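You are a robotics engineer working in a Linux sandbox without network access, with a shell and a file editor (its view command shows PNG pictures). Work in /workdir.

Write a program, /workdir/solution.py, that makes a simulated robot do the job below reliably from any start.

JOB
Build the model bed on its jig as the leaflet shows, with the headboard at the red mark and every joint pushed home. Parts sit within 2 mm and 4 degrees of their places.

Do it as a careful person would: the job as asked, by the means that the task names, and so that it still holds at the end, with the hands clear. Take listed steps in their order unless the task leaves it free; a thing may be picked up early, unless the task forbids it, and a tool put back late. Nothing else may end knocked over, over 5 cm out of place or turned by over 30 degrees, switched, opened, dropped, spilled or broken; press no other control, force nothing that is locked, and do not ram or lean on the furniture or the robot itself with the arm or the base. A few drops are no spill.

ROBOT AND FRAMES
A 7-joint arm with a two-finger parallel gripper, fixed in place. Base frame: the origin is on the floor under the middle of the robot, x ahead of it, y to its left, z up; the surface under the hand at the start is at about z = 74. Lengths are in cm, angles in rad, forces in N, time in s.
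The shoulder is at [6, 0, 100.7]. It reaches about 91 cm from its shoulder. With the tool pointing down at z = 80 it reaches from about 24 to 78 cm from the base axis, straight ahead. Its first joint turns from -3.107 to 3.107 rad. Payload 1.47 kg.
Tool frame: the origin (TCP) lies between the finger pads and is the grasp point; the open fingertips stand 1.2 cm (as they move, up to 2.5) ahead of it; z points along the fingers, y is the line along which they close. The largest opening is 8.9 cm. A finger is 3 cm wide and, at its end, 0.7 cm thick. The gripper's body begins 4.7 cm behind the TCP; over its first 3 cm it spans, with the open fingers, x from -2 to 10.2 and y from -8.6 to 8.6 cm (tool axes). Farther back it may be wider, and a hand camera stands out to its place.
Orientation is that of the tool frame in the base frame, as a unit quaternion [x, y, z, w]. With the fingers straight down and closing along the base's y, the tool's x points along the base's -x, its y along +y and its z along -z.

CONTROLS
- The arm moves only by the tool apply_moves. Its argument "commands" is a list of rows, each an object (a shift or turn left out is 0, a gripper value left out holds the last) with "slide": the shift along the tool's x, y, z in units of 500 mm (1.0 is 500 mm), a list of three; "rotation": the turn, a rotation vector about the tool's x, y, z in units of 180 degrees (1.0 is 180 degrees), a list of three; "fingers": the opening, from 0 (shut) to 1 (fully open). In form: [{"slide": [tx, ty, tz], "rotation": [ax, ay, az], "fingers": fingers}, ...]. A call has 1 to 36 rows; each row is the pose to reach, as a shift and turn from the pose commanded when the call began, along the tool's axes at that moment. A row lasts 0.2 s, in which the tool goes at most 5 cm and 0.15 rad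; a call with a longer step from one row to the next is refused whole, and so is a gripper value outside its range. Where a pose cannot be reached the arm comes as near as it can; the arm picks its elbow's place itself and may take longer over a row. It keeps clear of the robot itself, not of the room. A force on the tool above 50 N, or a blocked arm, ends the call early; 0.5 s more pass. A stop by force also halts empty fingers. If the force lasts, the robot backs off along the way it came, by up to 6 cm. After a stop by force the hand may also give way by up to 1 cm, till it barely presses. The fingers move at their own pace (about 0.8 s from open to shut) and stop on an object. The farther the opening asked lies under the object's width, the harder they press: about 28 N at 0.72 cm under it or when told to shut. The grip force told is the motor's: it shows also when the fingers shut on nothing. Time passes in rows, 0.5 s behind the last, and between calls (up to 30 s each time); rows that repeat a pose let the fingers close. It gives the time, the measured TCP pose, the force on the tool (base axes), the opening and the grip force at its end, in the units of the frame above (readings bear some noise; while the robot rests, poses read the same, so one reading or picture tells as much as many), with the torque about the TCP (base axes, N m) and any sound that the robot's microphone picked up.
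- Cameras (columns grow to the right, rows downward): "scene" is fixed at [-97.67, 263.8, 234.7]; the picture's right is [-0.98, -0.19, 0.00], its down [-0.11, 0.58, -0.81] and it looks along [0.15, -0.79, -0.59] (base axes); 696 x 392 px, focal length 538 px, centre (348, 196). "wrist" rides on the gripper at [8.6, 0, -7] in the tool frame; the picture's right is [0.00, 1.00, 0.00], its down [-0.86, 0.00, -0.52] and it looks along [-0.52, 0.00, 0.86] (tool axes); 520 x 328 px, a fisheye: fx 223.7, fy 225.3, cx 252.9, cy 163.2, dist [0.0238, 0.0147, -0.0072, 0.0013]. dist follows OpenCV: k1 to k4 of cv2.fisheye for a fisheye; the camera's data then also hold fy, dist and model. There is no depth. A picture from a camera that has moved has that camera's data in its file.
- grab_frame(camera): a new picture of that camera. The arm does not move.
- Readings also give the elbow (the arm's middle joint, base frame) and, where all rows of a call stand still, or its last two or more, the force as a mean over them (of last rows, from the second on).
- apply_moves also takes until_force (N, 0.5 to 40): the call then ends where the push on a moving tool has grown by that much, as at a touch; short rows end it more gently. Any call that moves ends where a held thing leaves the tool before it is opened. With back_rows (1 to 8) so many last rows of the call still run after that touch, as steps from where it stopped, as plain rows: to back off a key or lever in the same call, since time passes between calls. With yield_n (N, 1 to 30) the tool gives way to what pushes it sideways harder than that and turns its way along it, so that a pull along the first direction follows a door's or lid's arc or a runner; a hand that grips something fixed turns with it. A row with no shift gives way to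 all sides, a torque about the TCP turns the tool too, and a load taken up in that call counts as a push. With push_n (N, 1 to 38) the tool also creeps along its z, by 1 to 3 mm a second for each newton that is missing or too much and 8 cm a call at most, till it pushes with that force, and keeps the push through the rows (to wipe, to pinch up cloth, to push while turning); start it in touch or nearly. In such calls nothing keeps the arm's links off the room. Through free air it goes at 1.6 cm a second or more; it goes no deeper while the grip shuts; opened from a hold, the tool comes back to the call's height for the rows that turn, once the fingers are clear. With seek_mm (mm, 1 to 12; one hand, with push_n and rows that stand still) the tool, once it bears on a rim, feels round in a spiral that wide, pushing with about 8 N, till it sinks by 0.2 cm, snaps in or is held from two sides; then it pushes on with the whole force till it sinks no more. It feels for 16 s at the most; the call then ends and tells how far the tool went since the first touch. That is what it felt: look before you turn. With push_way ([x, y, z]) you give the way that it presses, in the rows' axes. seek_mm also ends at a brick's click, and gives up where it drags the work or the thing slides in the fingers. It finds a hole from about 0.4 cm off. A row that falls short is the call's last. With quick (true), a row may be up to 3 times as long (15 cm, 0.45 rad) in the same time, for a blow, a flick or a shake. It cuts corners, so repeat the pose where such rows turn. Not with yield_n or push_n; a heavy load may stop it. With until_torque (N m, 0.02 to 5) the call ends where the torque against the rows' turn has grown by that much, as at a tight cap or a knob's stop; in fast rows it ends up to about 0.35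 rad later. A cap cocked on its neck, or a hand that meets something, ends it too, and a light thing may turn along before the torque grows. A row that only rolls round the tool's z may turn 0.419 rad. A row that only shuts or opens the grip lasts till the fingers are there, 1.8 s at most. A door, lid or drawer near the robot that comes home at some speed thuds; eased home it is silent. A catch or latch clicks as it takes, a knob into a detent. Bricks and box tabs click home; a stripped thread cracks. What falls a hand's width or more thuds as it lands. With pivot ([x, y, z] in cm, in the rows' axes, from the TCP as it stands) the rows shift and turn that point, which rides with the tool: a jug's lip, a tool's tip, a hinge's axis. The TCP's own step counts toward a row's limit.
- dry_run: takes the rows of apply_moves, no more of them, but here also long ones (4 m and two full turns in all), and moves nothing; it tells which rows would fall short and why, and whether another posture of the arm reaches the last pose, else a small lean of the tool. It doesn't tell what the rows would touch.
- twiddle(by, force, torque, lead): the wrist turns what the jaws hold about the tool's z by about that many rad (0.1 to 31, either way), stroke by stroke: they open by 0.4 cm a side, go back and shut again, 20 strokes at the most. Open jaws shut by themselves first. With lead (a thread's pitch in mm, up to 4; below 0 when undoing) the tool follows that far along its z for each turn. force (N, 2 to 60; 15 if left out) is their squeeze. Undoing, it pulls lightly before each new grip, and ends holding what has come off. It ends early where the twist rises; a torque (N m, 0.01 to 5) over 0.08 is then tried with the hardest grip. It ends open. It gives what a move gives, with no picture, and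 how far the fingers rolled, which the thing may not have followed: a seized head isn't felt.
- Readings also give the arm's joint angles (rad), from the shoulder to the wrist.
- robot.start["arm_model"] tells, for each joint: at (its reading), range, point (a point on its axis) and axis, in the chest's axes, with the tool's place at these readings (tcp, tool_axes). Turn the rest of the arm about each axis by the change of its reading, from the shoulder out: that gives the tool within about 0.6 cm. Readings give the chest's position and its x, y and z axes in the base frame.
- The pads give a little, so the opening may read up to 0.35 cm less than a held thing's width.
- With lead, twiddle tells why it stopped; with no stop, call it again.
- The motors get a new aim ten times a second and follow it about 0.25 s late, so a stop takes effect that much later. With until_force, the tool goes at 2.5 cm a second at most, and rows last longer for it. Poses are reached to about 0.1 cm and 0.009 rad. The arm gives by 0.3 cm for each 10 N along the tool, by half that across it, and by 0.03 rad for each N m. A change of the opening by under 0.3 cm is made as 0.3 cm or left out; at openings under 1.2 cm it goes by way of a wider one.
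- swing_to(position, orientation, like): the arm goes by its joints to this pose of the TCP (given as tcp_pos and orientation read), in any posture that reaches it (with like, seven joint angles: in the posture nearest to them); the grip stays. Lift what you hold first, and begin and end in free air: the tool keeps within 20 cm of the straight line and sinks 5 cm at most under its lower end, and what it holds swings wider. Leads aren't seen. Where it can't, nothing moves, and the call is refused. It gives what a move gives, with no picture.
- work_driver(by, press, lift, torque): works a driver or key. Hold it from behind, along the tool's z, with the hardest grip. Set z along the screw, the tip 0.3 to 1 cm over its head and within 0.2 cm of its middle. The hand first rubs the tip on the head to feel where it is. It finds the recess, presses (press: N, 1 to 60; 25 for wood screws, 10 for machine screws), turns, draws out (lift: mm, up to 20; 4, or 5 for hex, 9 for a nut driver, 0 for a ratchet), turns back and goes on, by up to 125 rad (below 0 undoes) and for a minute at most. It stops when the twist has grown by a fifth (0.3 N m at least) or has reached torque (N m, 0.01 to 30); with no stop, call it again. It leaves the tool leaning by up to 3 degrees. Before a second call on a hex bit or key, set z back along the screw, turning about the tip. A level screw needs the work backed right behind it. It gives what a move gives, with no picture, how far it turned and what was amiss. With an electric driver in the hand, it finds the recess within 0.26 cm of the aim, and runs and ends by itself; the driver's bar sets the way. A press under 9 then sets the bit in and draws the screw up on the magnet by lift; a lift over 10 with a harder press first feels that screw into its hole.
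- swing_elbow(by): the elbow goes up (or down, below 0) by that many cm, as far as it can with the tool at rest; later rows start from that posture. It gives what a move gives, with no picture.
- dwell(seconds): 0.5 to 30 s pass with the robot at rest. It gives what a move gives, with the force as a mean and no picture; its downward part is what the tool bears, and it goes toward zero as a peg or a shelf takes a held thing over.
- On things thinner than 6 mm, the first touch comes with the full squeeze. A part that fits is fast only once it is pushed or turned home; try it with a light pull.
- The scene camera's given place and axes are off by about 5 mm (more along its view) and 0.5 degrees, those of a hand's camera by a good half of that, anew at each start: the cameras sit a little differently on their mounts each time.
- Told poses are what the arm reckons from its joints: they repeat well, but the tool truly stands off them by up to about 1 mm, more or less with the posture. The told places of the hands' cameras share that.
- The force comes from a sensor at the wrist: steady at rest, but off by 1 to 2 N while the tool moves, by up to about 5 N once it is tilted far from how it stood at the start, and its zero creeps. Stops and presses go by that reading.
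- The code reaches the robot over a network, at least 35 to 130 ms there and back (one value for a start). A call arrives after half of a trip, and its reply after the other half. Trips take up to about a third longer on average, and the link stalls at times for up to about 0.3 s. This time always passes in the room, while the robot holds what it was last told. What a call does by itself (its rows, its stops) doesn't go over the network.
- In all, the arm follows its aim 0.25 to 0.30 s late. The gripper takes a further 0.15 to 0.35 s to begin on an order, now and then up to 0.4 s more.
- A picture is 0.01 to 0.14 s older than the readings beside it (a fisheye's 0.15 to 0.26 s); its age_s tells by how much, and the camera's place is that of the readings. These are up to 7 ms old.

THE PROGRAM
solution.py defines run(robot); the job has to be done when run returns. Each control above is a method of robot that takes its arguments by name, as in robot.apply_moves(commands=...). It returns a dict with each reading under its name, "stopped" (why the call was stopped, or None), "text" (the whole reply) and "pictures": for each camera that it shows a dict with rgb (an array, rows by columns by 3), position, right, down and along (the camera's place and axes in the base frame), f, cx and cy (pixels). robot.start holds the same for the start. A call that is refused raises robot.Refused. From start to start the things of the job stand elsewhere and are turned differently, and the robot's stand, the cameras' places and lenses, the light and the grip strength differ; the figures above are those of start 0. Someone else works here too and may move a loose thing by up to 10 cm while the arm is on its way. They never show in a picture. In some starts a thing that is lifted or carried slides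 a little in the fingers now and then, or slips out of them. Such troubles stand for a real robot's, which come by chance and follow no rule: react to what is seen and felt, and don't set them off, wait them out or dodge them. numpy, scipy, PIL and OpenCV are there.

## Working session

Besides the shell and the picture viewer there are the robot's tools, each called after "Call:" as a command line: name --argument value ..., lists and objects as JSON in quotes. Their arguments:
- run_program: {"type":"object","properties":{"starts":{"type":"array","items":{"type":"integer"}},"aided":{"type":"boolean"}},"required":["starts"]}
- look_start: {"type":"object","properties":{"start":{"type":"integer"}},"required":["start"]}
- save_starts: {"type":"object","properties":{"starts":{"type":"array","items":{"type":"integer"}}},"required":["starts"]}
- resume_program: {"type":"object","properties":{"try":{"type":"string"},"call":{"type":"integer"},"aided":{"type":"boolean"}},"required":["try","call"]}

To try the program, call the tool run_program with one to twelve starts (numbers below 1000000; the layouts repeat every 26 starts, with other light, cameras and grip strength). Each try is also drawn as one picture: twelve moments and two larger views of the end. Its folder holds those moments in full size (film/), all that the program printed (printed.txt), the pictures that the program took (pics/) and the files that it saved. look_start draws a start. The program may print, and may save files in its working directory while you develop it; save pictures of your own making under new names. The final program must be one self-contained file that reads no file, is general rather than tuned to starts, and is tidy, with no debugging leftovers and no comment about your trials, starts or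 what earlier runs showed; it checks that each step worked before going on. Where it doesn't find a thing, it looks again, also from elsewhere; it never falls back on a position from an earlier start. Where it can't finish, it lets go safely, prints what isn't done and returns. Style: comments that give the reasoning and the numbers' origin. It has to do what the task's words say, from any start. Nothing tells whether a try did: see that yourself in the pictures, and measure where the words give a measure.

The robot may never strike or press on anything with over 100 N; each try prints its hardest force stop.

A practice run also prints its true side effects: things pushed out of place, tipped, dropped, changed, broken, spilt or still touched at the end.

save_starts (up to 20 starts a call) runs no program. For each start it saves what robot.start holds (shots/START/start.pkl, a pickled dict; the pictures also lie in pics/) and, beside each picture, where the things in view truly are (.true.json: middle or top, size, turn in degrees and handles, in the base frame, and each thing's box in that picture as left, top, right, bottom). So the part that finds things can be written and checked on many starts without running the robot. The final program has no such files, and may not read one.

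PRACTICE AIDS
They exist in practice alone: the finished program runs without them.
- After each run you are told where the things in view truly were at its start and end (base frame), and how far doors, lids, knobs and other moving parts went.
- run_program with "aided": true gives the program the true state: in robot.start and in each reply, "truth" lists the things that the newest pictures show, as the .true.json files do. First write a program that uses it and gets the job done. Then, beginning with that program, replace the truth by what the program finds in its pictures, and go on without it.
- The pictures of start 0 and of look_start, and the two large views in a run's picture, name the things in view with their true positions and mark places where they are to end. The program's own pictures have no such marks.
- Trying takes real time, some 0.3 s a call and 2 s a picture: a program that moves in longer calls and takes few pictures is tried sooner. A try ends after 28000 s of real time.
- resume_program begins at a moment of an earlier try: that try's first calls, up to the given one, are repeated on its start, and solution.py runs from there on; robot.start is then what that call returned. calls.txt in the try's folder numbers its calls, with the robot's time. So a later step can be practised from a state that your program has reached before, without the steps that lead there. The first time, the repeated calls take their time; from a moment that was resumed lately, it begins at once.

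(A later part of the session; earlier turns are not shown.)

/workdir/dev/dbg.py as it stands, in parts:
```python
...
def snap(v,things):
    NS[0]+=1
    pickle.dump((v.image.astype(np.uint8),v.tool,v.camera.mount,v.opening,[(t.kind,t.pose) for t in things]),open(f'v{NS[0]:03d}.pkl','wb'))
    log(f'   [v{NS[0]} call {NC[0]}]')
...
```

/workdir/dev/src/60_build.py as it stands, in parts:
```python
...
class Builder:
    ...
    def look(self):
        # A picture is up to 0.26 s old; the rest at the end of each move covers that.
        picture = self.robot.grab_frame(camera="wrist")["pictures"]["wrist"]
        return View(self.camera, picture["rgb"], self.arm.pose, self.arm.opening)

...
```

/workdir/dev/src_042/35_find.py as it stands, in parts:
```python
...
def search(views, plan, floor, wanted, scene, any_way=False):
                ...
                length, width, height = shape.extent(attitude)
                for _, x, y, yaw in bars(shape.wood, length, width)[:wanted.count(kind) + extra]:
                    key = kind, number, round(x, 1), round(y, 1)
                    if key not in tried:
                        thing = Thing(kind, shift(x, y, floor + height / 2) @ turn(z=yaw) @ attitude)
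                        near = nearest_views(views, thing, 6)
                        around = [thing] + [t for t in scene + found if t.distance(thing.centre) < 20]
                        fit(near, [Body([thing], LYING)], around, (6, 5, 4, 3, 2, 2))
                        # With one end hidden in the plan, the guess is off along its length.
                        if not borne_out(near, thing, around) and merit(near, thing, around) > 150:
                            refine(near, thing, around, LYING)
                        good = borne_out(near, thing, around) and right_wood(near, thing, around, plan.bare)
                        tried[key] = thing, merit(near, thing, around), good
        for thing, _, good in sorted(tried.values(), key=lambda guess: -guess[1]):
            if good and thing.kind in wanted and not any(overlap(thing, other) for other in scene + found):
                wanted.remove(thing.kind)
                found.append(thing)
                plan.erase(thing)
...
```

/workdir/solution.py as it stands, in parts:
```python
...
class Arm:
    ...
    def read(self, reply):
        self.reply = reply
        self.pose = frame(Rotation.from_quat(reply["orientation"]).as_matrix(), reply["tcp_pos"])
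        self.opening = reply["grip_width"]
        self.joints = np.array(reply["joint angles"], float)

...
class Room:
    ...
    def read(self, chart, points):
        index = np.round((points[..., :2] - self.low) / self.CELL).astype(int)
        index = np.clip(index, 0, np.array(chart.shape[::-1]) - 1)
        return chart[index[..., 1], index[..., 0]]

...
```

```bash
cd /workdir && sed -n 1430,1760p solution.py
```

```text
# Camera places 28 cm over the bench, with the hand's yaw and lean: three overlapping rows over
# all that the arm can reach, then two views with the hand turned, which show up the mount's error.
SURVEY = [(40, -30, -0.4, 0.25), (40, -8, 0, 0.2), (40, 14, 0, 0.2), (38, 36, 0.2, 0.25), (36, 58, 0.5, 0.25),
          (54, 60, 0.4, 0.5), (53, 42, 0.2, 0.4), (54, 24, 0, 0.35), (54, 2, 0, 0.35), (54, -22, -0.2, 0.4),
          (62, -42, -0.4, 0.55), (71, -24, -0.2, 0.5), (71, -4, 0, 0.5), (70, 16, 0, 0.5), (67, 38, 0.2, 0.55),
          (54, 26, 1.7, 0), (54, 2, -1.4, 0)]
BENCH_HEIGHT = 74   # as the task gives it; the fit of the jig tells it exactly
HOME = 0.14         # a seated part reads up to 0.07 cm high, one caught in a lead-in 0.17 cm and more
TOLERANCE = 0.2     # the job's 2 mm ...
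MOST_TURN = 0.07    # ... and 4 degrees
ROUNDS = 36         # of fetching, putting aside or searching, for one step
PATIENCE = 2600     # seconds; four times what a build takes when nothing goes wrong
SEARCHES = 2        # of the whole bench, before a part counts as lost


def slid(change):
    """Whether a change of a part's pose in the fingers is more than a picture can be off."""
    return np.linalg.norm(change[:3]) > 0.3 or np.linalg.norm(change[3:]) > 0.035


class Builder:
    """Does the job, and keeps account of where every part is."""

    def __init__(self, robot):
        self.robot, self.arm = robot, Arm(robot)
        self.camera = Camera(robot.start["pictures"]["wrist"], self.arm.pose)
        self.jig = self.surveyed = self.room = self.planner = None
        self.loose, self.built = [], {}     # the parts on the bench, and those seated by step
        self.held = self.hold = None        # the part in the fingers, and the tool's pose in its frame
        self.width = 0                      # of the part between the fingers
        self.lost_at = None                 # a place where something is amiss and has to be looked into
        self.searches = 0                   # how often the part needed next has been sought in vain

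    @property
    def assembly(self):
        return [self.jig, *self.built.values()]

    @property
    def scene(self):
        return self.assembly + self.loose

    def others(self, thing):
        return [other for other in self.scene if other is not thing]

    def around(self, thing, reach=15):
        return [thing] + [other for other in self.others(thing) if other.distance(thing.centre) < reach]

    def missing(self):
        known = collections.Counter(thing.kind for thing in self.scene)
        return list((collections.Counter(step.kind for step in STEPS) - known).elements())

    # ---- Looking ----

    def look(self):
        # A picture is up to 0.26 s old; the rest at the end of each move covers that.
        picture = self.robot.grab_frame(camera="wrist")["pictures"]["wrist"]
        return View(self.camera, picture["rgb"], self.arm.pose, self.arm.opening)

    def camera_at(self, x, y, z, yaw, lean):
        tool = tool_pose((0, 0, 0), yaw, lean)
        return shift(*((x, y, z) - carry(tool, self.camera.mount[:3, 3]))) @ tool

    def survey(self):
        """Find the jig, the parts and whatever else is in the way. If something is missed, the
        round is made again from a few centimetres aside."""
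        arm, views = self.arm, []
        arm.move(shift(z=max(0, BENCH_HEIGHT + 28 - arm.pose[2, 3])) @ arm.aim, opening=FULL_OPENING)
        arm.swing(tool_pose((44, np.clip(arm.pose[1, 3], -15, 15), BENCH_HEIGHT + 30), 0, 0.2))
        for aside in (0, -7, 7):
            for x, y, yaw, lean in SURVEY:
                arm.move(self.camera_at(x - abs(aside) / 2, y + aside, BENCH_HEIGHT + 28, yaw, lean), step=4.8, rest=1)
                views.append(self.look())
            self.jig = find_jig(views, BENCH_HEIGHT)
            if self.jig is None:
                continue
            fit(views, [Body([self.jig], (1, 1, 0.5, 0.001, 0.001, 0.1))], [self.jig],
                (12, 10, 8, 6, 5, 4, 3, 3, 2), calibrate=True)
            for view in views:
                view.free = view.unblocked()
            bench = self.jig.pose[2, 3]
            self.loose = search(views, Plan(views, *BENCH_AREA, bench + 0.9), bench,
                                [step.kind for step in STEPS], [self.jig])
            if len(self.loose) == len(STEPS):
                break
        if self.jig is None or not self.loose or not borne_out(views, self.jig, self.scene):
            raise Trouble("the jig and the kit were not found")
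        fit(views, [Body([thing], (1, 1, 0.5, 0.003, 0.003, 0.1)) for thing in self.scene], self.scene,
            (6, 5, 4, 3, 3, 2, 2, 2, 2), calibrate=True)
        for thing in self.loose:
            self.tell_side(nearest_views(views, thing, 6), thing)
        self.surveyed = self.jig.pose
        self.room = Room(Plan(views, *BENCH_AREA, self.jig.pose[2, 3]), self.jig, self.loose)
        self.planner = Planner(arm, self.room, self.jig)

    def tell_side(self, views, thing):
        """Turn a part over or end for end if its pockets show that way. Says whether it did."""
        rest = self.around(thing)[1:]
        before, gains = merit(views, thing, rest + [thing]), []
        for turned in flips(thing):
            # Turning over is the less likely, and a part on its end shows little: both take clear evidence.
            unlikely = turned.pose[2, 2] < thing.pose[2, 2] - 1 or abs(thing.lengthwise[2]) > 0.7
            gains.append((merit(views, turned, rest + [turned]) - before - (12 if unlikely else 1), turned.pose))
        gain, pose = max(gains, key=lambda option: option[0], default=(0, None))
        if gain > 0:
            thing.pose = pose
        return gain > 0

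    def look_from(self, spot, height):
        """A view from so high over the spot, or from as near to that as the arm can go: it cannot
        fold up closer than 34 cm to its shoulder, and leans the hand out for far spots."""
        kinematics = self.arm.kinematics
        bearing, radius = kinematics.bearing(spot), max(34, np.linalg.norm(spot - kinematics.shoulder[:2]))
        x, y = kinematics.shoulder[:2] + radius * np.array([np.cos(bearing), np.sin(bearing)])
        tool = self.camera_at(x, y, self.room.bench + height, bearing / 2, 0.3 if radius < 56 else 0.5)
        self.travel(self.planner.vantage(tool, self.scene), FULL_OPENING)
        view = self.look()
        return view

    def look_round(self, place):
        # The camera sees farther back than ahead, so the ring lies a little beyond the place.
        return [self.look_from(place[:2] + aside, 24) for aside in ((-1, -9), (9, -6), (9, 6), (-1, 9), (-6, 0))]

    def find_again(self):
        """Look round the place where a part went missing, then farther and farther from it,
        till all parts are accounted for."""
        place = self.lost_at
        views = self.look_round(place)
        aside = 6 * np.array([-1, (-1) ** self.searches]) * (self.searches > 0)     # from elsewhere each time
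        spots = sorted((spot[:2] + aside for spot in SURVEY), key=lambda spot: np.linalg.norm(spot - place[:2]))
        for more in ([], spots[:6], spots[6:]):
            views += [self.look_from(spot, 28) for spot in sorted(more, key=self.arm.kinematics.bearing)]
            self.take_stock(views)
            if not self.missing():
                break
        self.lost_at = None

    def take_stock(self, views):
        """Bring what is believed of all parts into line with the views."""
        self.find_work(views, self.jig.centre)
        moved = [thing for thing in self.loose if not self.still_there(views, thing)]
        self.loose = [thing for thing in self.loose if thing not in moved]
        self.find_missing(views)
        # A fallen part may hide others, so they get their verdict only now.
        for thing in moved:
            if (thing.kind in self.missing() and self.still_there(views, thing)
                    and not any(overlap(thing, other) for other in self.scene)):
                self.loose.append(thing)
        for step in reversed(list(self.built)):
            if self.seems_disturbed(views, step):
                self.inspect(step)

    def still_there(self, views, thing):
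        """Whether a loose part lies about where it did, as far as the views can tell."""
        near, around, before = nearest_views(views, thing, 4), self.around(thing), thing.pose
        if evidence(near, thing, around)[1].sum() < 150 or borne_out(near, thing, around):
            return True
        refine(near, thing, around, LYING)
        if plain_to_see(near, thing, around):
            return True
        thing.pose = before
        return thing.distance(near[0].pose[:3, 3]) > 28 and not gone(near, thing, around)

    def find_missing(self, views):
        """First among the parts that lie flat, on the bench or the jig or in a pocket; then in space."""
        for floor in self.room.bench + np.array([0, SHAPES["jig"].size[2], POCKET_FLOOR]):
            if not self.missing():
                return
            plan = Plan(views, *BENCH_AREA, floor + 0.7, self.scene[1:])
            for flat in search(views, plan, floor, self.missing(), self.scene, any_way=True):
                # With one end on a neighbour, a part can still pass for flat.
                near, rest, leaning = nearest_views(views, flat, 6), self.scene, Thing(flat.kind, flat.pose)
                refine(near, leaning, rest + [leaning], ANY_WAY)
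                leans = merit(near, leaning, rest + [leaning]) > 1.15 * merit(near, flat, rest + [flat])
                thing = leaning if leans else flat
                if plain_to_see(near, thing, rest + [thing]) and self.room.admits(thing):
                    self.loose.append(thing)
        if self.missing():
            self.loose += search_space(views, self.missing(), self.scene, self.room, plan.bare)

    def seems_disturbed(self, views, step):
        """A part that has been built on is held in place; and from afar, 2 mm cannot be told."""
        thing = self.built[step]
        near = [view for view in nearest_views(views, thing, 5) if thing.distance(view.pose[:3, 3]) < 28]
        if self.built_on(step) or len(near) < 3 or evidence(near, thing, self.scene)[1].sum() < 100:
            return False
        self.find_work(near, thing.centre)
        return not self.measure(near, thing)[1]

    def inspect(self, step):
        """Look at a seated part from all round. If it is not right, it counts as loose again."""
        thing = self.built[step]
        views = self.look_round(thing.centre)
        self.find_work(views, thing.centre)
        seen, right = self.measure(views, thing)
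        if not right:
            print(f"{step.name}: it does not sit right")
            del self.built[step]
            self.loose += [seen] * bool(seen)
            self.find_missing(views)

    def built_on(self, step):
        """Whether the part of a later step touches this one."""
        thing = self.built[step]
        later = [self.built[other] for other in STEPS[STEPS.index(step) + 1:] if other in self.built]
        return any(thing.distance(carry(other.pose, other.shape.points)).min() < 0.1 for other in later)

    def measure(self, views, thing):
        """A seated part as it is seen (None if it is not), and whether that is within the tolerance."""
        seen = Thing(thing.kind, thing.pose)
        scene = self.others(thing) + [seen]
        refine(views, seen, scene, (0.2, 0.2, 0.15, 0.02, 0.02, 0.02))
        off, turned = seen.centre - thing.centre, np.linalg.norm(twist(inverse(thing.pose) @ seen.pose)[3:])
        if not borne_out(views, seen, scene):
            return None, False
        # It cannot be lower than its seat, and one end can be high without the middle showing it.
        # Once down in its joints, no part but a side rail has room to be off sideways.
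        lift = (seen.corners() - thing.corners())[:, 2].max()
        aside = np.hypot(*off[:2]) if thing.kind == "side rail" else 0
        within = aside < TOLERANCE and lift < TOLERANCE and turned < MOST_TURN
        return seen, within or merit(views, seen, scene) < merit(views, thing, self.scene)

    def find_work(self, views, near):
        """The tool stands up to a millimetre off its reading, by an amount that depends on the
        posture; so the work is fitted afresh, as it appears from here."""
        self.jig.pose = self.surveyed
        for step, thing in self.built.items():
            thing.pose = self.surveyed @ step.seat
        body = Body(self.assembly, (0.15, 0.15, 0.1, 0.002, 0.002, 0.004), shift(*near))
        fit(views, [body], self.scene + [self.held] * bool(self.held), (6, 4, 3, 2, 2, 2))

    def sight(self, doubt=14):
        """Find the held part and the work in one picture. Says whether the part was made out.
        One picture tells the part's distance only to about 0.4 cm, and a wrong pose can gain up to
        13 edge points by chance; so the part is taken to have slid only if that gains over doubt."""
        view, held, tool = self.look(), self.held, self.arm.pose
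        pads = tool @ shift(z=tip_reach(self.arm.opening) - 1)
        expected = held.pose = tool @ inverse(self.hold)
        fit([view], [Body([held], (0.06, 0.08, 0.03, 0.01, 0.005, 0.005), pads)], [held], (8, 6, 4, 3, 2, 2))
        steady, guesses = borne_out([view], held, [held]), []
        for tilt, sink in [(0, 0)] if steady else itertools.product(np.arange(-6, 7) * 0.12, (0, 0.6, 1.2)):
            guess = Thing(held.kind, shift(z=-sink) @ pads @ turn(y=tilt) @ inverse(pads) @ expected)
            refine([view], guess, [guess], (0.5, 0.08, 0.4, 0.01, 0.08, 0.005), pads)
            guesses.append((merit([view], guess, [guess]), guess.pose))
        score, pose = max(guesses, key=lambda guess: guess[0])
        change = twist(inverse(pads) @ pose @ inverse(held.pose) @ pads)
        if (slid(change) or not steady) and score > merit([view], held, [held]) + doubt:
            held.pose = pose
        self.find_work([view], held.centre)
        # Held at a steep lean, a leg shows only about half of its edges clearly.
        if not borne_out([view], held, [held], share=0.4):
            return False
        self.hold = inverse(held.pose) @ tool
        return True

    # ---- Moving ----

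    def raised(self, tool, by=LOOK_HEIGHT):
        return self.planner.within_reach(shift(z=by) @ tool)

    def move(self, *goals, **options):
        """A move with a check that the part is still in the fingers; returns why it stopped."""
        why = self.arm.move(*goals, **options)
        if self.held and abs(self.arm.opening - self.width) > 0.4:
            fallen = self.held.at(self.arm.pose @ inverse(self.hold))
            self.lost_at = fallen.centre
            # One that hung end down may be standing there, and is kept clear of till that is known.
            if abs(fallen.lengthwise[2]) > 0.95 and fallen.shape.size.max() > TALL:
                self.loose.append(fallen.at(shift(z=self.room.bench - fallen.corners()[:, 2].min()) @ fallen.pose))
            self.let_go(self.width + 0.7)
            raise Trouble("a part slipped out of the fingers")
        return why

    def route(self, goal, opening=None):
        """The planner's path for the hand and whatever it holds."""
        body, margin = mitten(round(max(self.arm.opening, opening or 0), 1)), 2
        if self.held:
            shape = self.held.shape
            body = np.vstack([body, carry(inverse(self.hold), lattice(shape.low, shape.high, 1))])
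            # The far end of a part that is turned up or down moves 3 cm in a row.
            if max(shape.extent(tool @ inverse(self.hold))[2] for tool in (self.arm.aim, goal)) > TALL:
                margin = 5
        # Loose parts may have been moved, so the empty hand stays above the tallest of them throughout.
        least = max([self.room.bench] + [thing.corners()[:, 2].max() for thing in self.loose if not self.held])
        return self.planner.path(goal, self.scene, body, least, margin)

    def travel(self, goal, opening=None):
        """Go to the goal through free air, by way of the plain posture if the arm would twist up."""
        arm, way = self.arm, self.route(goal, opening)
        # A swing goes high, so with a part in the fingers it is made only if it has to be.
        if arm.twisting(way) > (2 if self.held else 0.9):
            self.swing_towards(goal)
            way = self.route(goal, opening)
        why = self.move(*way, step=4.8, rest=1, opening=opening)
        if why:
            self.move(self.raised(arm.aim), step=2)
            raise Trouble(f"stopped on the way: {why}")
        arm.settle()

    def swing_towards(self, goal):
        """Get into the plain posture by the joints, 50 cm from the shoulder and 32 cm over the
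        bench: there a swing's 20 cm of leeway and 5 cm of sinking meet nothing."""
        arm, kinematics = self.arm, self.arm.kinematics

        def aloft(pose):
            bearing = kinematics.bearing(pose[:3, 3])
            spot = kinematics.shoulder[:2] + 50 * np.array([np.cos(bearing), np.sin(bearing)])
            return frame(pose[:3, :3], (*spot, self.room.bench + 32))

        self.move(*self.route(aloft(arm.aim)), step=4.8)
        for pose in (goal, arm.aim):
            try:
                return arm.swing(aloft(pose))
            except Trouble as trouble:
                print(f"No swing: {trouble}")

    def align(self, pose):
        """Bring the held part to the pose. The arm lands within about half a millimetre of its
        aim, which is all the play that the joints have, so it corrects by its readings."""
        arm, shape = self.arm, self.held.shape
        foot = corners(shape.low, shape.high)[::2]
        for _ in range(3):
            now = arm.pose @ inverse(self.hold)
            miss = np.abs(carry(inverse(pose) @ now, foot) - foot).max(0)
            if miss[:2].max() < 0.06 and miss[2] < 0.2:
                break
            self.move(pose @ inverse(now) @ arm.aim, step=1, rest=1)

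    def above(self, pose):
        """How far the held part is above the pose."""
        centre = self.held.shape.centre
```

```bash
cd /workdir && sed -n 1760,2100p solution.py
```

```text
        centre = self.held.shape.centre
        return carry(self.arm.pose @ inverse(self.hold), centre)[2] - carry(pose, centre)[2]

    def lower(self, pose, force):
        """Straight down till the part bears with the force; returns how far above the pose that is.
        At 1.25 cm a second the stop's lag adds about 4 N."""
        self.move(shift(z=-self.above(pose) - 1) @ self.arm.aim, step=0.25, rest=1, until_force=force)
        return self.above(pose)

    # ---- Handling ----

    def look_closely(self, thing):
        """From just above a loose part: see that it and its neighbours lie as believed."""
        views, around = [self.look()], self.around(thing)
        for other in around:
            if other in self.loose and (other is thing or evidence(views, other, around)[1].sum() > 100):
                before = other.pose
                refine(views, other, around, (0.3, 0.3, 0.05, 0.004, 0.004, 0.03))
                if not borne_out(views, other, around):
                    other.pose = before
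                    # One picture may show a part badly; it stays an obstacle till more are taken.
                    if (other is thing and not thing.sure) or gone(views, other, around):
                        other.sure, self.lost_at = True, other.centre
                        raise Trouble("a part is not where it was")
        # One picture may not show the pockets at all, so in doubt a look from all round decides.
        if not thing.seen_all_round and self.tell_side(views, thing):
            self.tell_side(self.look_round(thing.centre), thing)
            thing.seen_all_round = True
            raise Trouble("a part may lie the other way round")

    def pick(self, thing, grip):
        """Look at the part from close by, come down round it with care, and shut the fingers. The
        grip has worked if they stop within their pads' give of its width, and it shows in them."""
        arm, planned = self.arm, thing.pose
        way, over = way_out(thing, grip.part @ grip.hold)
        try:
            self.travel(shift(*(way * max(over, LOOK_HEIGHT))) @ grip.part @ grip.hold, grip.opening)
        except Trouble:
            thing.failed_holds.append(grip.hold)
            raise
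        self.look_closely(thing)
        part = thing.pose @ inverse(planned) @ grip.part
        tool = part @ grip.hold
        if not self.planner.clear(self.room.heights(self.others(thing)), tool, grip.opening, 0.05):
            thing.failed_holds.append(grip.hold)
            raise Trouble("the fingers have no room")
        why = arm.move(shift(*(way * over)) @ tool, step=3) or arm.move(tool, step=0.4, rest=1, until_force=5)
        # Round a low part the fingertips go within 2 mm of the bench, and may just touch it.
        if why and way @ (arm.pose - tool)[:3, 3] < 0.3:
            why = arm.move(shift(*(way * 0.1)) @ arm.aim, rest=1)
        if not why:
            arm.follow([arm.aim], opening=0)
        self.loose.remove(thing)
        self.held, self.hold, self.width = thing, inverse(part) @ arm.pose, grip.width
        thing.pose, thing.seen_all_round = part, False
        # Someone may have moved it even while the hand came down. But the hand's shadow can hide
        # it too; so if it has been found at the same place again, the right width is proof enough.
        if why or abs(arm.opening - grip.width) > 0.3 or not (self.sight() or thing.sure):
            thing.pose, thing.sure, self.lost_at = part, True, carry(part, thing.shape.centre)
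            thing.failed_holds.append(grip.hold)
            self.loose.append(thing)
            self.let_go(grip.opening)
            raise Trouble("the grip missed")
        # Nothing is lifted high at the bench's edge, where a slip would send it to the floor.
        way = self.planner.draw_in(thing.at(arm.pose @ inverse(self.hold)), arm.pose, grip.width, self.scene)
        if way is not None:
            lifted = shift(z=SKIM) @ arm.aim
            self.move(lifted, shift(*way) @ lifted, step=0.5, rest=1, until_force=8)

    def let_go(self, opening):
        """Open the fingers and draw them off the part, in the plane of their pads."""
        arm = self.arm
        way, over = way_out(Thing(self.held.kind, arm.pose @ inverse(self.hold)), arm.pose)
        self.held = None
        arm.follow([arm.aim], opening=opening)
        arm.move(self.planner.within_reach(shift(*(way * max(over, LOOK_HEIGHT))) @ arm.aim), step=2, rest=1)

    def drag(self, thing, tool, way):
        """Slide a part over the bench under a fingertip. Pressing 0.15 cm past the touch gives
        about 3 N, and the part lags some 0.3 cm behind the hand."""
        arm = self.arm
        self.travel(self.raised(tool), 0)
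        arm.move(shift(z=2) @ tool, shift(z=0.8) @ tool, step=2)
        touched = arm.move(shift(z=-0.7) @ tool, step=0.25, rest=1, until_force=4)
        if touched:
            pressed = shift(z=-0.15) @ arm.aim
            arm.move(pressed, rest=1)
            arm.move(shift(*(way + 0.3 * unit(way))) @ pressed, step=0.5, rest=1, until_force=15)
            thing.pose = shift(*(arm.pose - pressed)[:2, 3]) @ thing.pose
        self.lost_at = thing.centre
        arm.move(self.raised(arm.aim), step=2)
        self.find_again()

    def set_down(self, place):
        """Lay the held part on the bench. If it does not arrive as planned, the place is looked into."""
        held, planned = self.held, self.hold
        self.travel(shift(z=2.5) @ place @ self.hold)
        if not self.sight():
            self.lost_at = place[:3, 3]
        elif slid(twist(inverse(planned) @ self.hold)):
            raise Trouble("the part has slid in the fingers")
        touched = self.move(shift(z=0.5) @ place @ self.hold, step=0.5, rest=1, until_force=6)
        if touched or abs(self.lower(place, 3)) > 0.5:
            self.lost_at = place[:3, 3]
        held.pose, held.sure = place, True
        self.loose.append(held)
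        self.let_go(self.width + 1)

    def put_aside(self):
        """Put the held part down on a free place: upright if the grip allows it, with the fingers
        clear of the bench if it can be, and a long part on its end only if nothing else will do."""
        shape, heights, planner = self.held.shape, self.room.heights(self.scene), self.planner
        for on_end, gap, turns in itertools.product((False, True), (0, 2), range(3)):
            places = [place for place in planner.lay_bys(shape, heights, turns)
                      if (shape.extent(place)[2] > TALL) == on_end]
            places = [place @ symmetry for place in places[:48] for symmetry in shape.symmetries]
            for place in sorted(places, key=lambda place: np.round(planner.strain(place @ self.hold, 2))):
                tool = shift(z=gap) @ place @ self.hold
                if (planner.strain(tool, 2) < np.inf and planner.clear(heights, tool, self.width + 1)
                        and planner.reachable(heights, tool)):
                    return self.set_down(place)
        raise Trouble("there is no place to put the part down")

    def fetch(self, step):
        """Take a part for the step, in a grip that can seat it; by way of lay-bys if need be."""
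        for moves in range(6):
            things = [thing for thing in self.loose if thing.kind == step.kind]
            if not things:
                self.lost_at, self.searches = self.jig.centre, self.searches + 1
                raise Trouble(f"no {step.kind} was found")
            self.searches = 0
            # One that has fallen onto something is in the way, so it comes first.
            things = [thing for thing in things if thing.corners()[:, 2].min() > self.room.bench + 0.5
                      or np.abs(thing.pose[2, :3]).max() < 0.999] or things
            heights = {thing: self.room.heights(self.others(thing)) for thing in things}
            for most_stops in range(4):
                ways = [(self.planner.first_grip(thing, heights[thing], step, most_stops), thing) for thing in things]
                grip, thing = min(ways, key=lambda way: way[0].cost if way[0] else np.inf)
                # No way needs more than three stops, so after that many the shortest will do.
                if grip and (grip.cost < STOP_COST * (most_stops + 1) or moves >= 3):
                    break
            if grip is None:
                drags = ((thing, self.planner.drag(thing, heights[thing])) for thing in things)
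                thing, drag = next((option for option in drags if option[1]), (None, None))
                if drag:
                    self.drag(thing, *drag)
                    continue
                clearings = (self.planner.clearing(thing, self.loose, self.scene) for thing in things)
                thing, grip = next(filter(None, clearings), (None, None))
                if grip is None:
                    break
            self.pick(thing, grip)
            if grip.goal is None:
                return
            self.set_down(grip.goal)
            if self.lost_at is not None:
                self.find_again()
        self.lost_at = things[0].centre
        raise Trouble(f"the {step.kind} cannot be gripped")

    def seat(self, step):
        """Slide the held part into its joints and push it home. They have hardly any play, so a
        part that bears on a rim feels its way in; if that fails, it is lifted and sighted anew.
        Says whether the part was felt to stop at just the depth of its seat."""
        arm, held, gripped = self.arm, self.held, self.hold
        self.travel(shift(z=step.entry + 2) @ self.jig.pose @ step.seat @ self.hold)
        height = step.entry + 0.3
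        for attempt in range(4):
            # Once the part has failed to go in, a slide is no longer unlikely.
            if not (self.sight(doubt=3) if attempt else self.sight()):
                held.failed_holds.append(self.hold)
                raise Trouble("the part in the fingers cannot be made out")
            seat = self.jig.pose @ step.seat
            if not (self.planner.clear(self.room.heights(self.scene), shift(z=0.4) @ seat @ self.hold, arm.opening, 0)
                    and self.planner.strain(seat @ self.hold, height) < np.inf):
                held.failed_holds.append(self.hold)
                raise Trouble("the part has slid too far in the fingers")
            self.align(shift(z=height) @ seat)
            left = self.lower(seat, 7)
            # Cross rails and posts meet two rims, one below the other.
            for _ in range(2):
                before = left
                for ease in (arm.wiggle, arm.feel_round):
                    if left > max(HOME, before - 0.3):
                        ease()
                        left = self.lower(seat, 7)
                if left > before - 0.15:
                    break
            # A part may have slid a little unseen; so one that stops only that much short for the
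            # second time is let go of, and the check decides.
            if left < (0.35 if attempt else HOME):
                self.let_go(self.width + 0.7)
                held.pose = seat
                self.built[step] = held
                return abs(left) < HOME and not slid(twist(inverse(gripped) @ self.hold))
            height = min(left + 0.6, step.entry + 0.3)
            self.move(shift(z=height - self.above(seat) + 0.3) @ arm.aim, step=0.5, rest=1)
            arm.settle()
        self.lost_at = seat[:3, 3]
        raise Trouble("the part does not go in")

    def check(self, step, felt_home):
        """With the hand lifted, the part has to show where it belongs. In doubt, look from all round."""
        views, thing = [self.look()], self.built[step]
        self.find_work(views, thing.centre)
        if not (self.measure(views, thing)[1] and felt_home):
            self.inspect(step)
            if step not in self.built:
                self.lost_at = thing.centre
                raise Trouble("the part has to be put in again")

    def build(self):
        """Always the first step of the leaflet that is not done, till none is left and all looks right."""
        rounds = collections.Counter()
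        while True:
            step = next((step for step in STEPS if step not in self.built), None)
            name = step.name if step else "last look"
            rounds[name] += 1
            if rounds[name] > ROUNDS or self.searches > SEARCHES or self.arm.reply["clock"] > PATIENCE:
                raise Trouble(f"{name} was given up")
            try:
                if self.held:
                    self.put_aside()
                elif self.lost_at is not None:
                    self.find_again()
                elif step:
                    self.fetch(step)
                    self.check(step, self.seat(step))
                else:
                    self.take_stock(self.look_round(self.jig.centre))
                    if len(self.built) == len(STEPS):
                        return
            except Trouble as trouble:
                print(f"{name}: {trouble}")

    def withdraw(self):
        """Leave nothing in the fingers, and the hand high above the bench. A part for which there
        is no free place is set down on whatever is below it."""
        arm = self.arm
        with contextlib.suppress(Trouble):
            if self.held:
                self.put_aside()
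        with contextlib.suppress(Trouble):
            if self.held:
                arm.move(shift(z=self.room.bench - arm.aim[2, 3]) @ arm.aim, step=0.4, until_force=3)
                self.let_go(self.width + 1)
            if self.planner:
                arm.move(self.raised(arm.aim, max(0, self.room.bench + 28 - arm.aim[2, 3])))


def run(robot):
    builder = Builder(robot)
    try:
        builder.survey()
        builder.build()
    except Trouble as trouble:
        print(f"Stopped: {trouble}")
    finally:
        builder.withdraw()
    undone = [step.name for step in STEPS if step not in builder.built]
    print("Not done: " + ", ".join(undone) if undone else "The bed is built.")
```

```bash
cd /workdir && grep -n "#D" dev/src/60_build.py | head -40; sed -n 1,6p dev/src/60_build.py; tail -5 dev/src/50_plan.py | cat -A | cut -c1-100; sed -n 112,124p dev/src/60_build.py; cat dev/dbg.py | head -80
```

```text
77:            dump("survey", views)  #D
88:            log("survey", len(self.loose))  #D
100:        log("survey", twist(self.jig.pose), self.camera.mount[:3, 3])  #D
111:        if gains and gain > -6: log(f"  side {thing.kind} {gain:.1f}")  #D
125:        snap(view, self.scene)  #D
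142:            log(" find again", place, self.missing())  #D
157:                log("  KEPT", thing.kind)  #D
172:        log("  DOUBT", thing.kind, thing.centre, evs(near, thing, around), thing.distance(near[0].pose[:3, 3]))  #D
187:                log("  FOUND flat", thing.kind, f"{floor:.1f}", leans, thing.centre, thing.pose[2, :3], evs(near, thing, rest + [thing]), plain_to_see(near, thing, rest + [thing]))  #D
191:            count = len(self.loose)  #D
193:            for thing in self.loose[count:]: log("  FOUND in space", thing.kind, thing.centre, thing.pose[2, :3])  #D
211:            log("  UNSEATED", step.name)  #D
229:        log(f"  measure {thing.kind} {len(views)}", off, f"{turned:.3f}", evs(views, seen, scene))  #D
247:        self.work = body.moved  #D
264:        log("  free", change[[0, 2, 4]], f"gain {score - merit([view], held, [held]):.1f}", steady)  #D
266:            log("  SLID")  #D
269:        snap(view, self.assembly + [held])  #D
270:        log("  hand", twist(inverse(pads) @ held.pose @ inverse(expected) @ pads), "work", self.work[:3], evs([view], held, [held]))  #D
286:            log("  DROP", self.held.kind, why, self.arm.opening, self.arm.pose[:3, 3], self.arm.reply["clock"])  #D
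318:            log("  TRAVEL", why, arm.pose[:3, 3], arm.joints)  #D
333:        log("  SWING", arm.pose[:3, 3], goal[:3, 3], arm.joints)  #D
352:        log("  align", _, twist(inverse(pose) @ arm.pose @ inverse(self.hold)))  #D
363:        log("  lower", str(self.arm.reply["stopped"])[:18], twist(inverse(pose) @ self.arm.pose @ inverse(self.hold)), self.arm.force)  #D
375:                if other is thing or not borne_out(views, other, around):  #D
376:                    log("  see", other.kind, other is thing, evs(views, other, around))  #D
381:                        snap(views[0], around)  #D
384:        snap(views[0], around)  #D
411:            log("  touched")  #D
414:        log(" pick", thing.kind, f"cost {grip.cost:.1f} tilt {np.arccos(-tool[2, 2].clip(-1, 1)):.2f} roll {tool[2, 1]:.2f} moved", twist(inverse(planned) @ thing.pose)[[0, 1, 5]], why and why[:60], "w", arm.opening, arm.reply["finger_force"], arm.pose[:3, 3] - tool[:3, 3])  #D
431:            log("  draw in", way, arm.reply["stopped"])  #D
448:        log(" drag", thing.kind, way, touched and touched[:20], arm.pose[:3, 3] - tool[:3, 3])  #D
543:            checkpoint(self, "hover")  #D
551:                        log("  EASE", ease.__name__, twist(inverse(seat) @ arm.pose @ inverse(self.hold)), arm.force, arm.reply["clock"], arm.reply["stopped"])  #D
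572:        snap(views[0], self.assembly)  #D
588:            log(name, self.arm.reply["clock"]); checkpoint(self, "step")  #D
602:                log(" TROUBLE", trouble)  #D
# ----------------------------------------------------------------------------------------------
# Building
# ----------------------------------------------------------------------------------------------

# Camera places 28 cm over the bench, with the hand's yaw and lean: three overlapping rows over
# all that the arm can reach, then two views with the hand turned, which show up the mount's error.
                levels = np.where(short > 0, smooth + np.minimum(short, 2), levels)$
        if not ways:$
            raise Trouble("no free path")$
        poses = min(ways, key=lambda way: way[0])[1]$
        return poses[:1] + poses + poses[-1:] + [goal]$
        if gain > 0:
            thing.pose = pose
        return gain > 0

    def look_from(self, spot, height):
        """A view from so high over the spot, or from as near to that as the arm can go: it cannot
        fold up closer than 34 cm to its shoulder, and leans the hand out for far spots."""
        kinematics = self.arm.kinematics
        bearing, radius = kinematics.bearing(spot), max(34, np.linalg.norm(spot - kinematics.shoulder[:2]))
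        x, y = kinematics.shoulder[:2] + radius * np.array([np.cos(bearing), np.sin(bearing)])
        tool = self.camera_at(x, y, self.room.bench + height, bearing / 2, 0.3 if radius < 56 else 0.5)
        self.travel(self.planner.vantage(tool, self.scene), FULL_OPENING)
        view = self.look()
import pickle
np.set_printoptions(precision=3,suppress=True,linewidth=200)
LOG=open('log.txt','w'); NS=[0]; NC=[0]
import builtins
def log(*a): builtins.print(*a,file=LOG,flush=True)
def dump(name,views): pickle.dump([(v.image.astype(np.uint8),v.tool) for v in views],open(name+'.pkl','wb'))
def snap(v,things):
    NS[0]+=1
    pickle.dump((v.image.astype(np.uint8),v.tool,v.camera.mount,v.opening,[(t.kind,t.pose) for t in things]),open(f'v{NS[0]:03d}.pkl','wb'))
    log(f'   [v{NS[0]} call {NC[0]}]')
def checkpoint(b,tag):
    T=lambda t:None if t is None else (t.kind,t.pose)
    pickle.dump(dict(jig=T(b.jig),loose=[T(t) for t in b.loose],built={k.name:T(t) for k,t in b.built.items()},held=T(b.held),hold=b.hold,width=b.width,lost_at=b.lost_at,aim=b.arm.aim,reply={k:v for k,v in b.arm.reply.items() if k not in('pictures','truth')},
      cam=b.camera.__dict__,surveyed=b.surveyed,kin=b.arm.kinematics.__dict__),open(f'c{NC[0]:04d}.pkl','wb'))
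    if not hasattr(b,'roomsaved'):
        b.roomsaved=1; np.savez_compressed('room.npz',**b.room.__dict__)
    log(f'   <checkpoint {tag} call {NC[0]}>')
class Counted:
    def __init__(s,r): s.r=r; s.start=r.start; s.Refused=r.Refused
    def __getattr__(s,n):
        def f(**k):
            NC[0]+=1
            return getattr(s.r,n)(**k)
        return f
def evs(views,t,scene):
    f,e=evidence(views,t,scene); return f'ev {f[0]:.0f}/{e[0]:.0f} {f[1]:.0f}/{e[1]:.0f}'
import time as _time
T0=_time.time(); _look=Builder.look
def look(s):
    if _time.time()-T0>60*130: raise Watchdog()
    return _look(s)
Builder.look=look
class Watchdog(Exception): pass
_run=run
def run(robot):
    try: _run(robot)
    except Watchdog: builtins.print('Stopped: dev watchdog')
```

```bash
cd /workdir && python3 - <<'E'
def sub(f,a,b):
    s=open(f).read(); assert s.count(a)==1,(f,a,s.count(a)); open(f,'w').write(s.replace(a,b))
sub('dev/src/35_find.py',
"                        # With one end hidden in the plan, the guess is off along its length.\n",
"                        # With one end hidden in the plan, the guess is off along its length. Its long\n"
"                        # edges then still fit: 150 points are 8 cm of them in each of the six views.\n")
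s=open('dev/src/50_plan.py').read().rstrip('\n')+'\n\n\n'; open('dev/src/50_plan.py','w').write(s)
sub('dev/src/60_build.py',
"""        view = self.look()
        snap(view, self.scene)  #D
        return view
""",
"""        view = self.look(); snap(view, self.scene); return view  #D
        return self.look()
""")
E
dev/final.sh && python3 dev/lint.py; awk 'length>120' solution.py | wc -l; grep -n -i -E "open\(|pickle|truth|#D|\blog\(\"|snap\(|checkpoint|start [0-9]|run 0|trial|debug" solution.py; diff <(cat dev/src_042/*.py | grep -v '#D$') solution.py; python3 -m pyflakes solution.py 2>&1 | head; python3 -m pycodestyle --max-line-length=120 solution.py 2>&1 | head; cp -r dev/src dev/src_043; cp solution.py dev/solution_043.py; sync
```

```text
unused top {'run'}
unused def run
unused attrs set()
0
691c691,692
<                         # With one end hidden in the plan, the guess is off along its length.
---
>                         # With one end hidden in the plan, the guess is off along its length. Its long
>                         # edges then still fit: 150 points are 8 cm of them in each of the six views.
1426a1428,1429
> 
> 
1546,1547c1549
<         view = self.look()
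<         return view
---
>         return self.look()
python3.13: No module named pyflakes
python3.13: No module named pycodestyle
```

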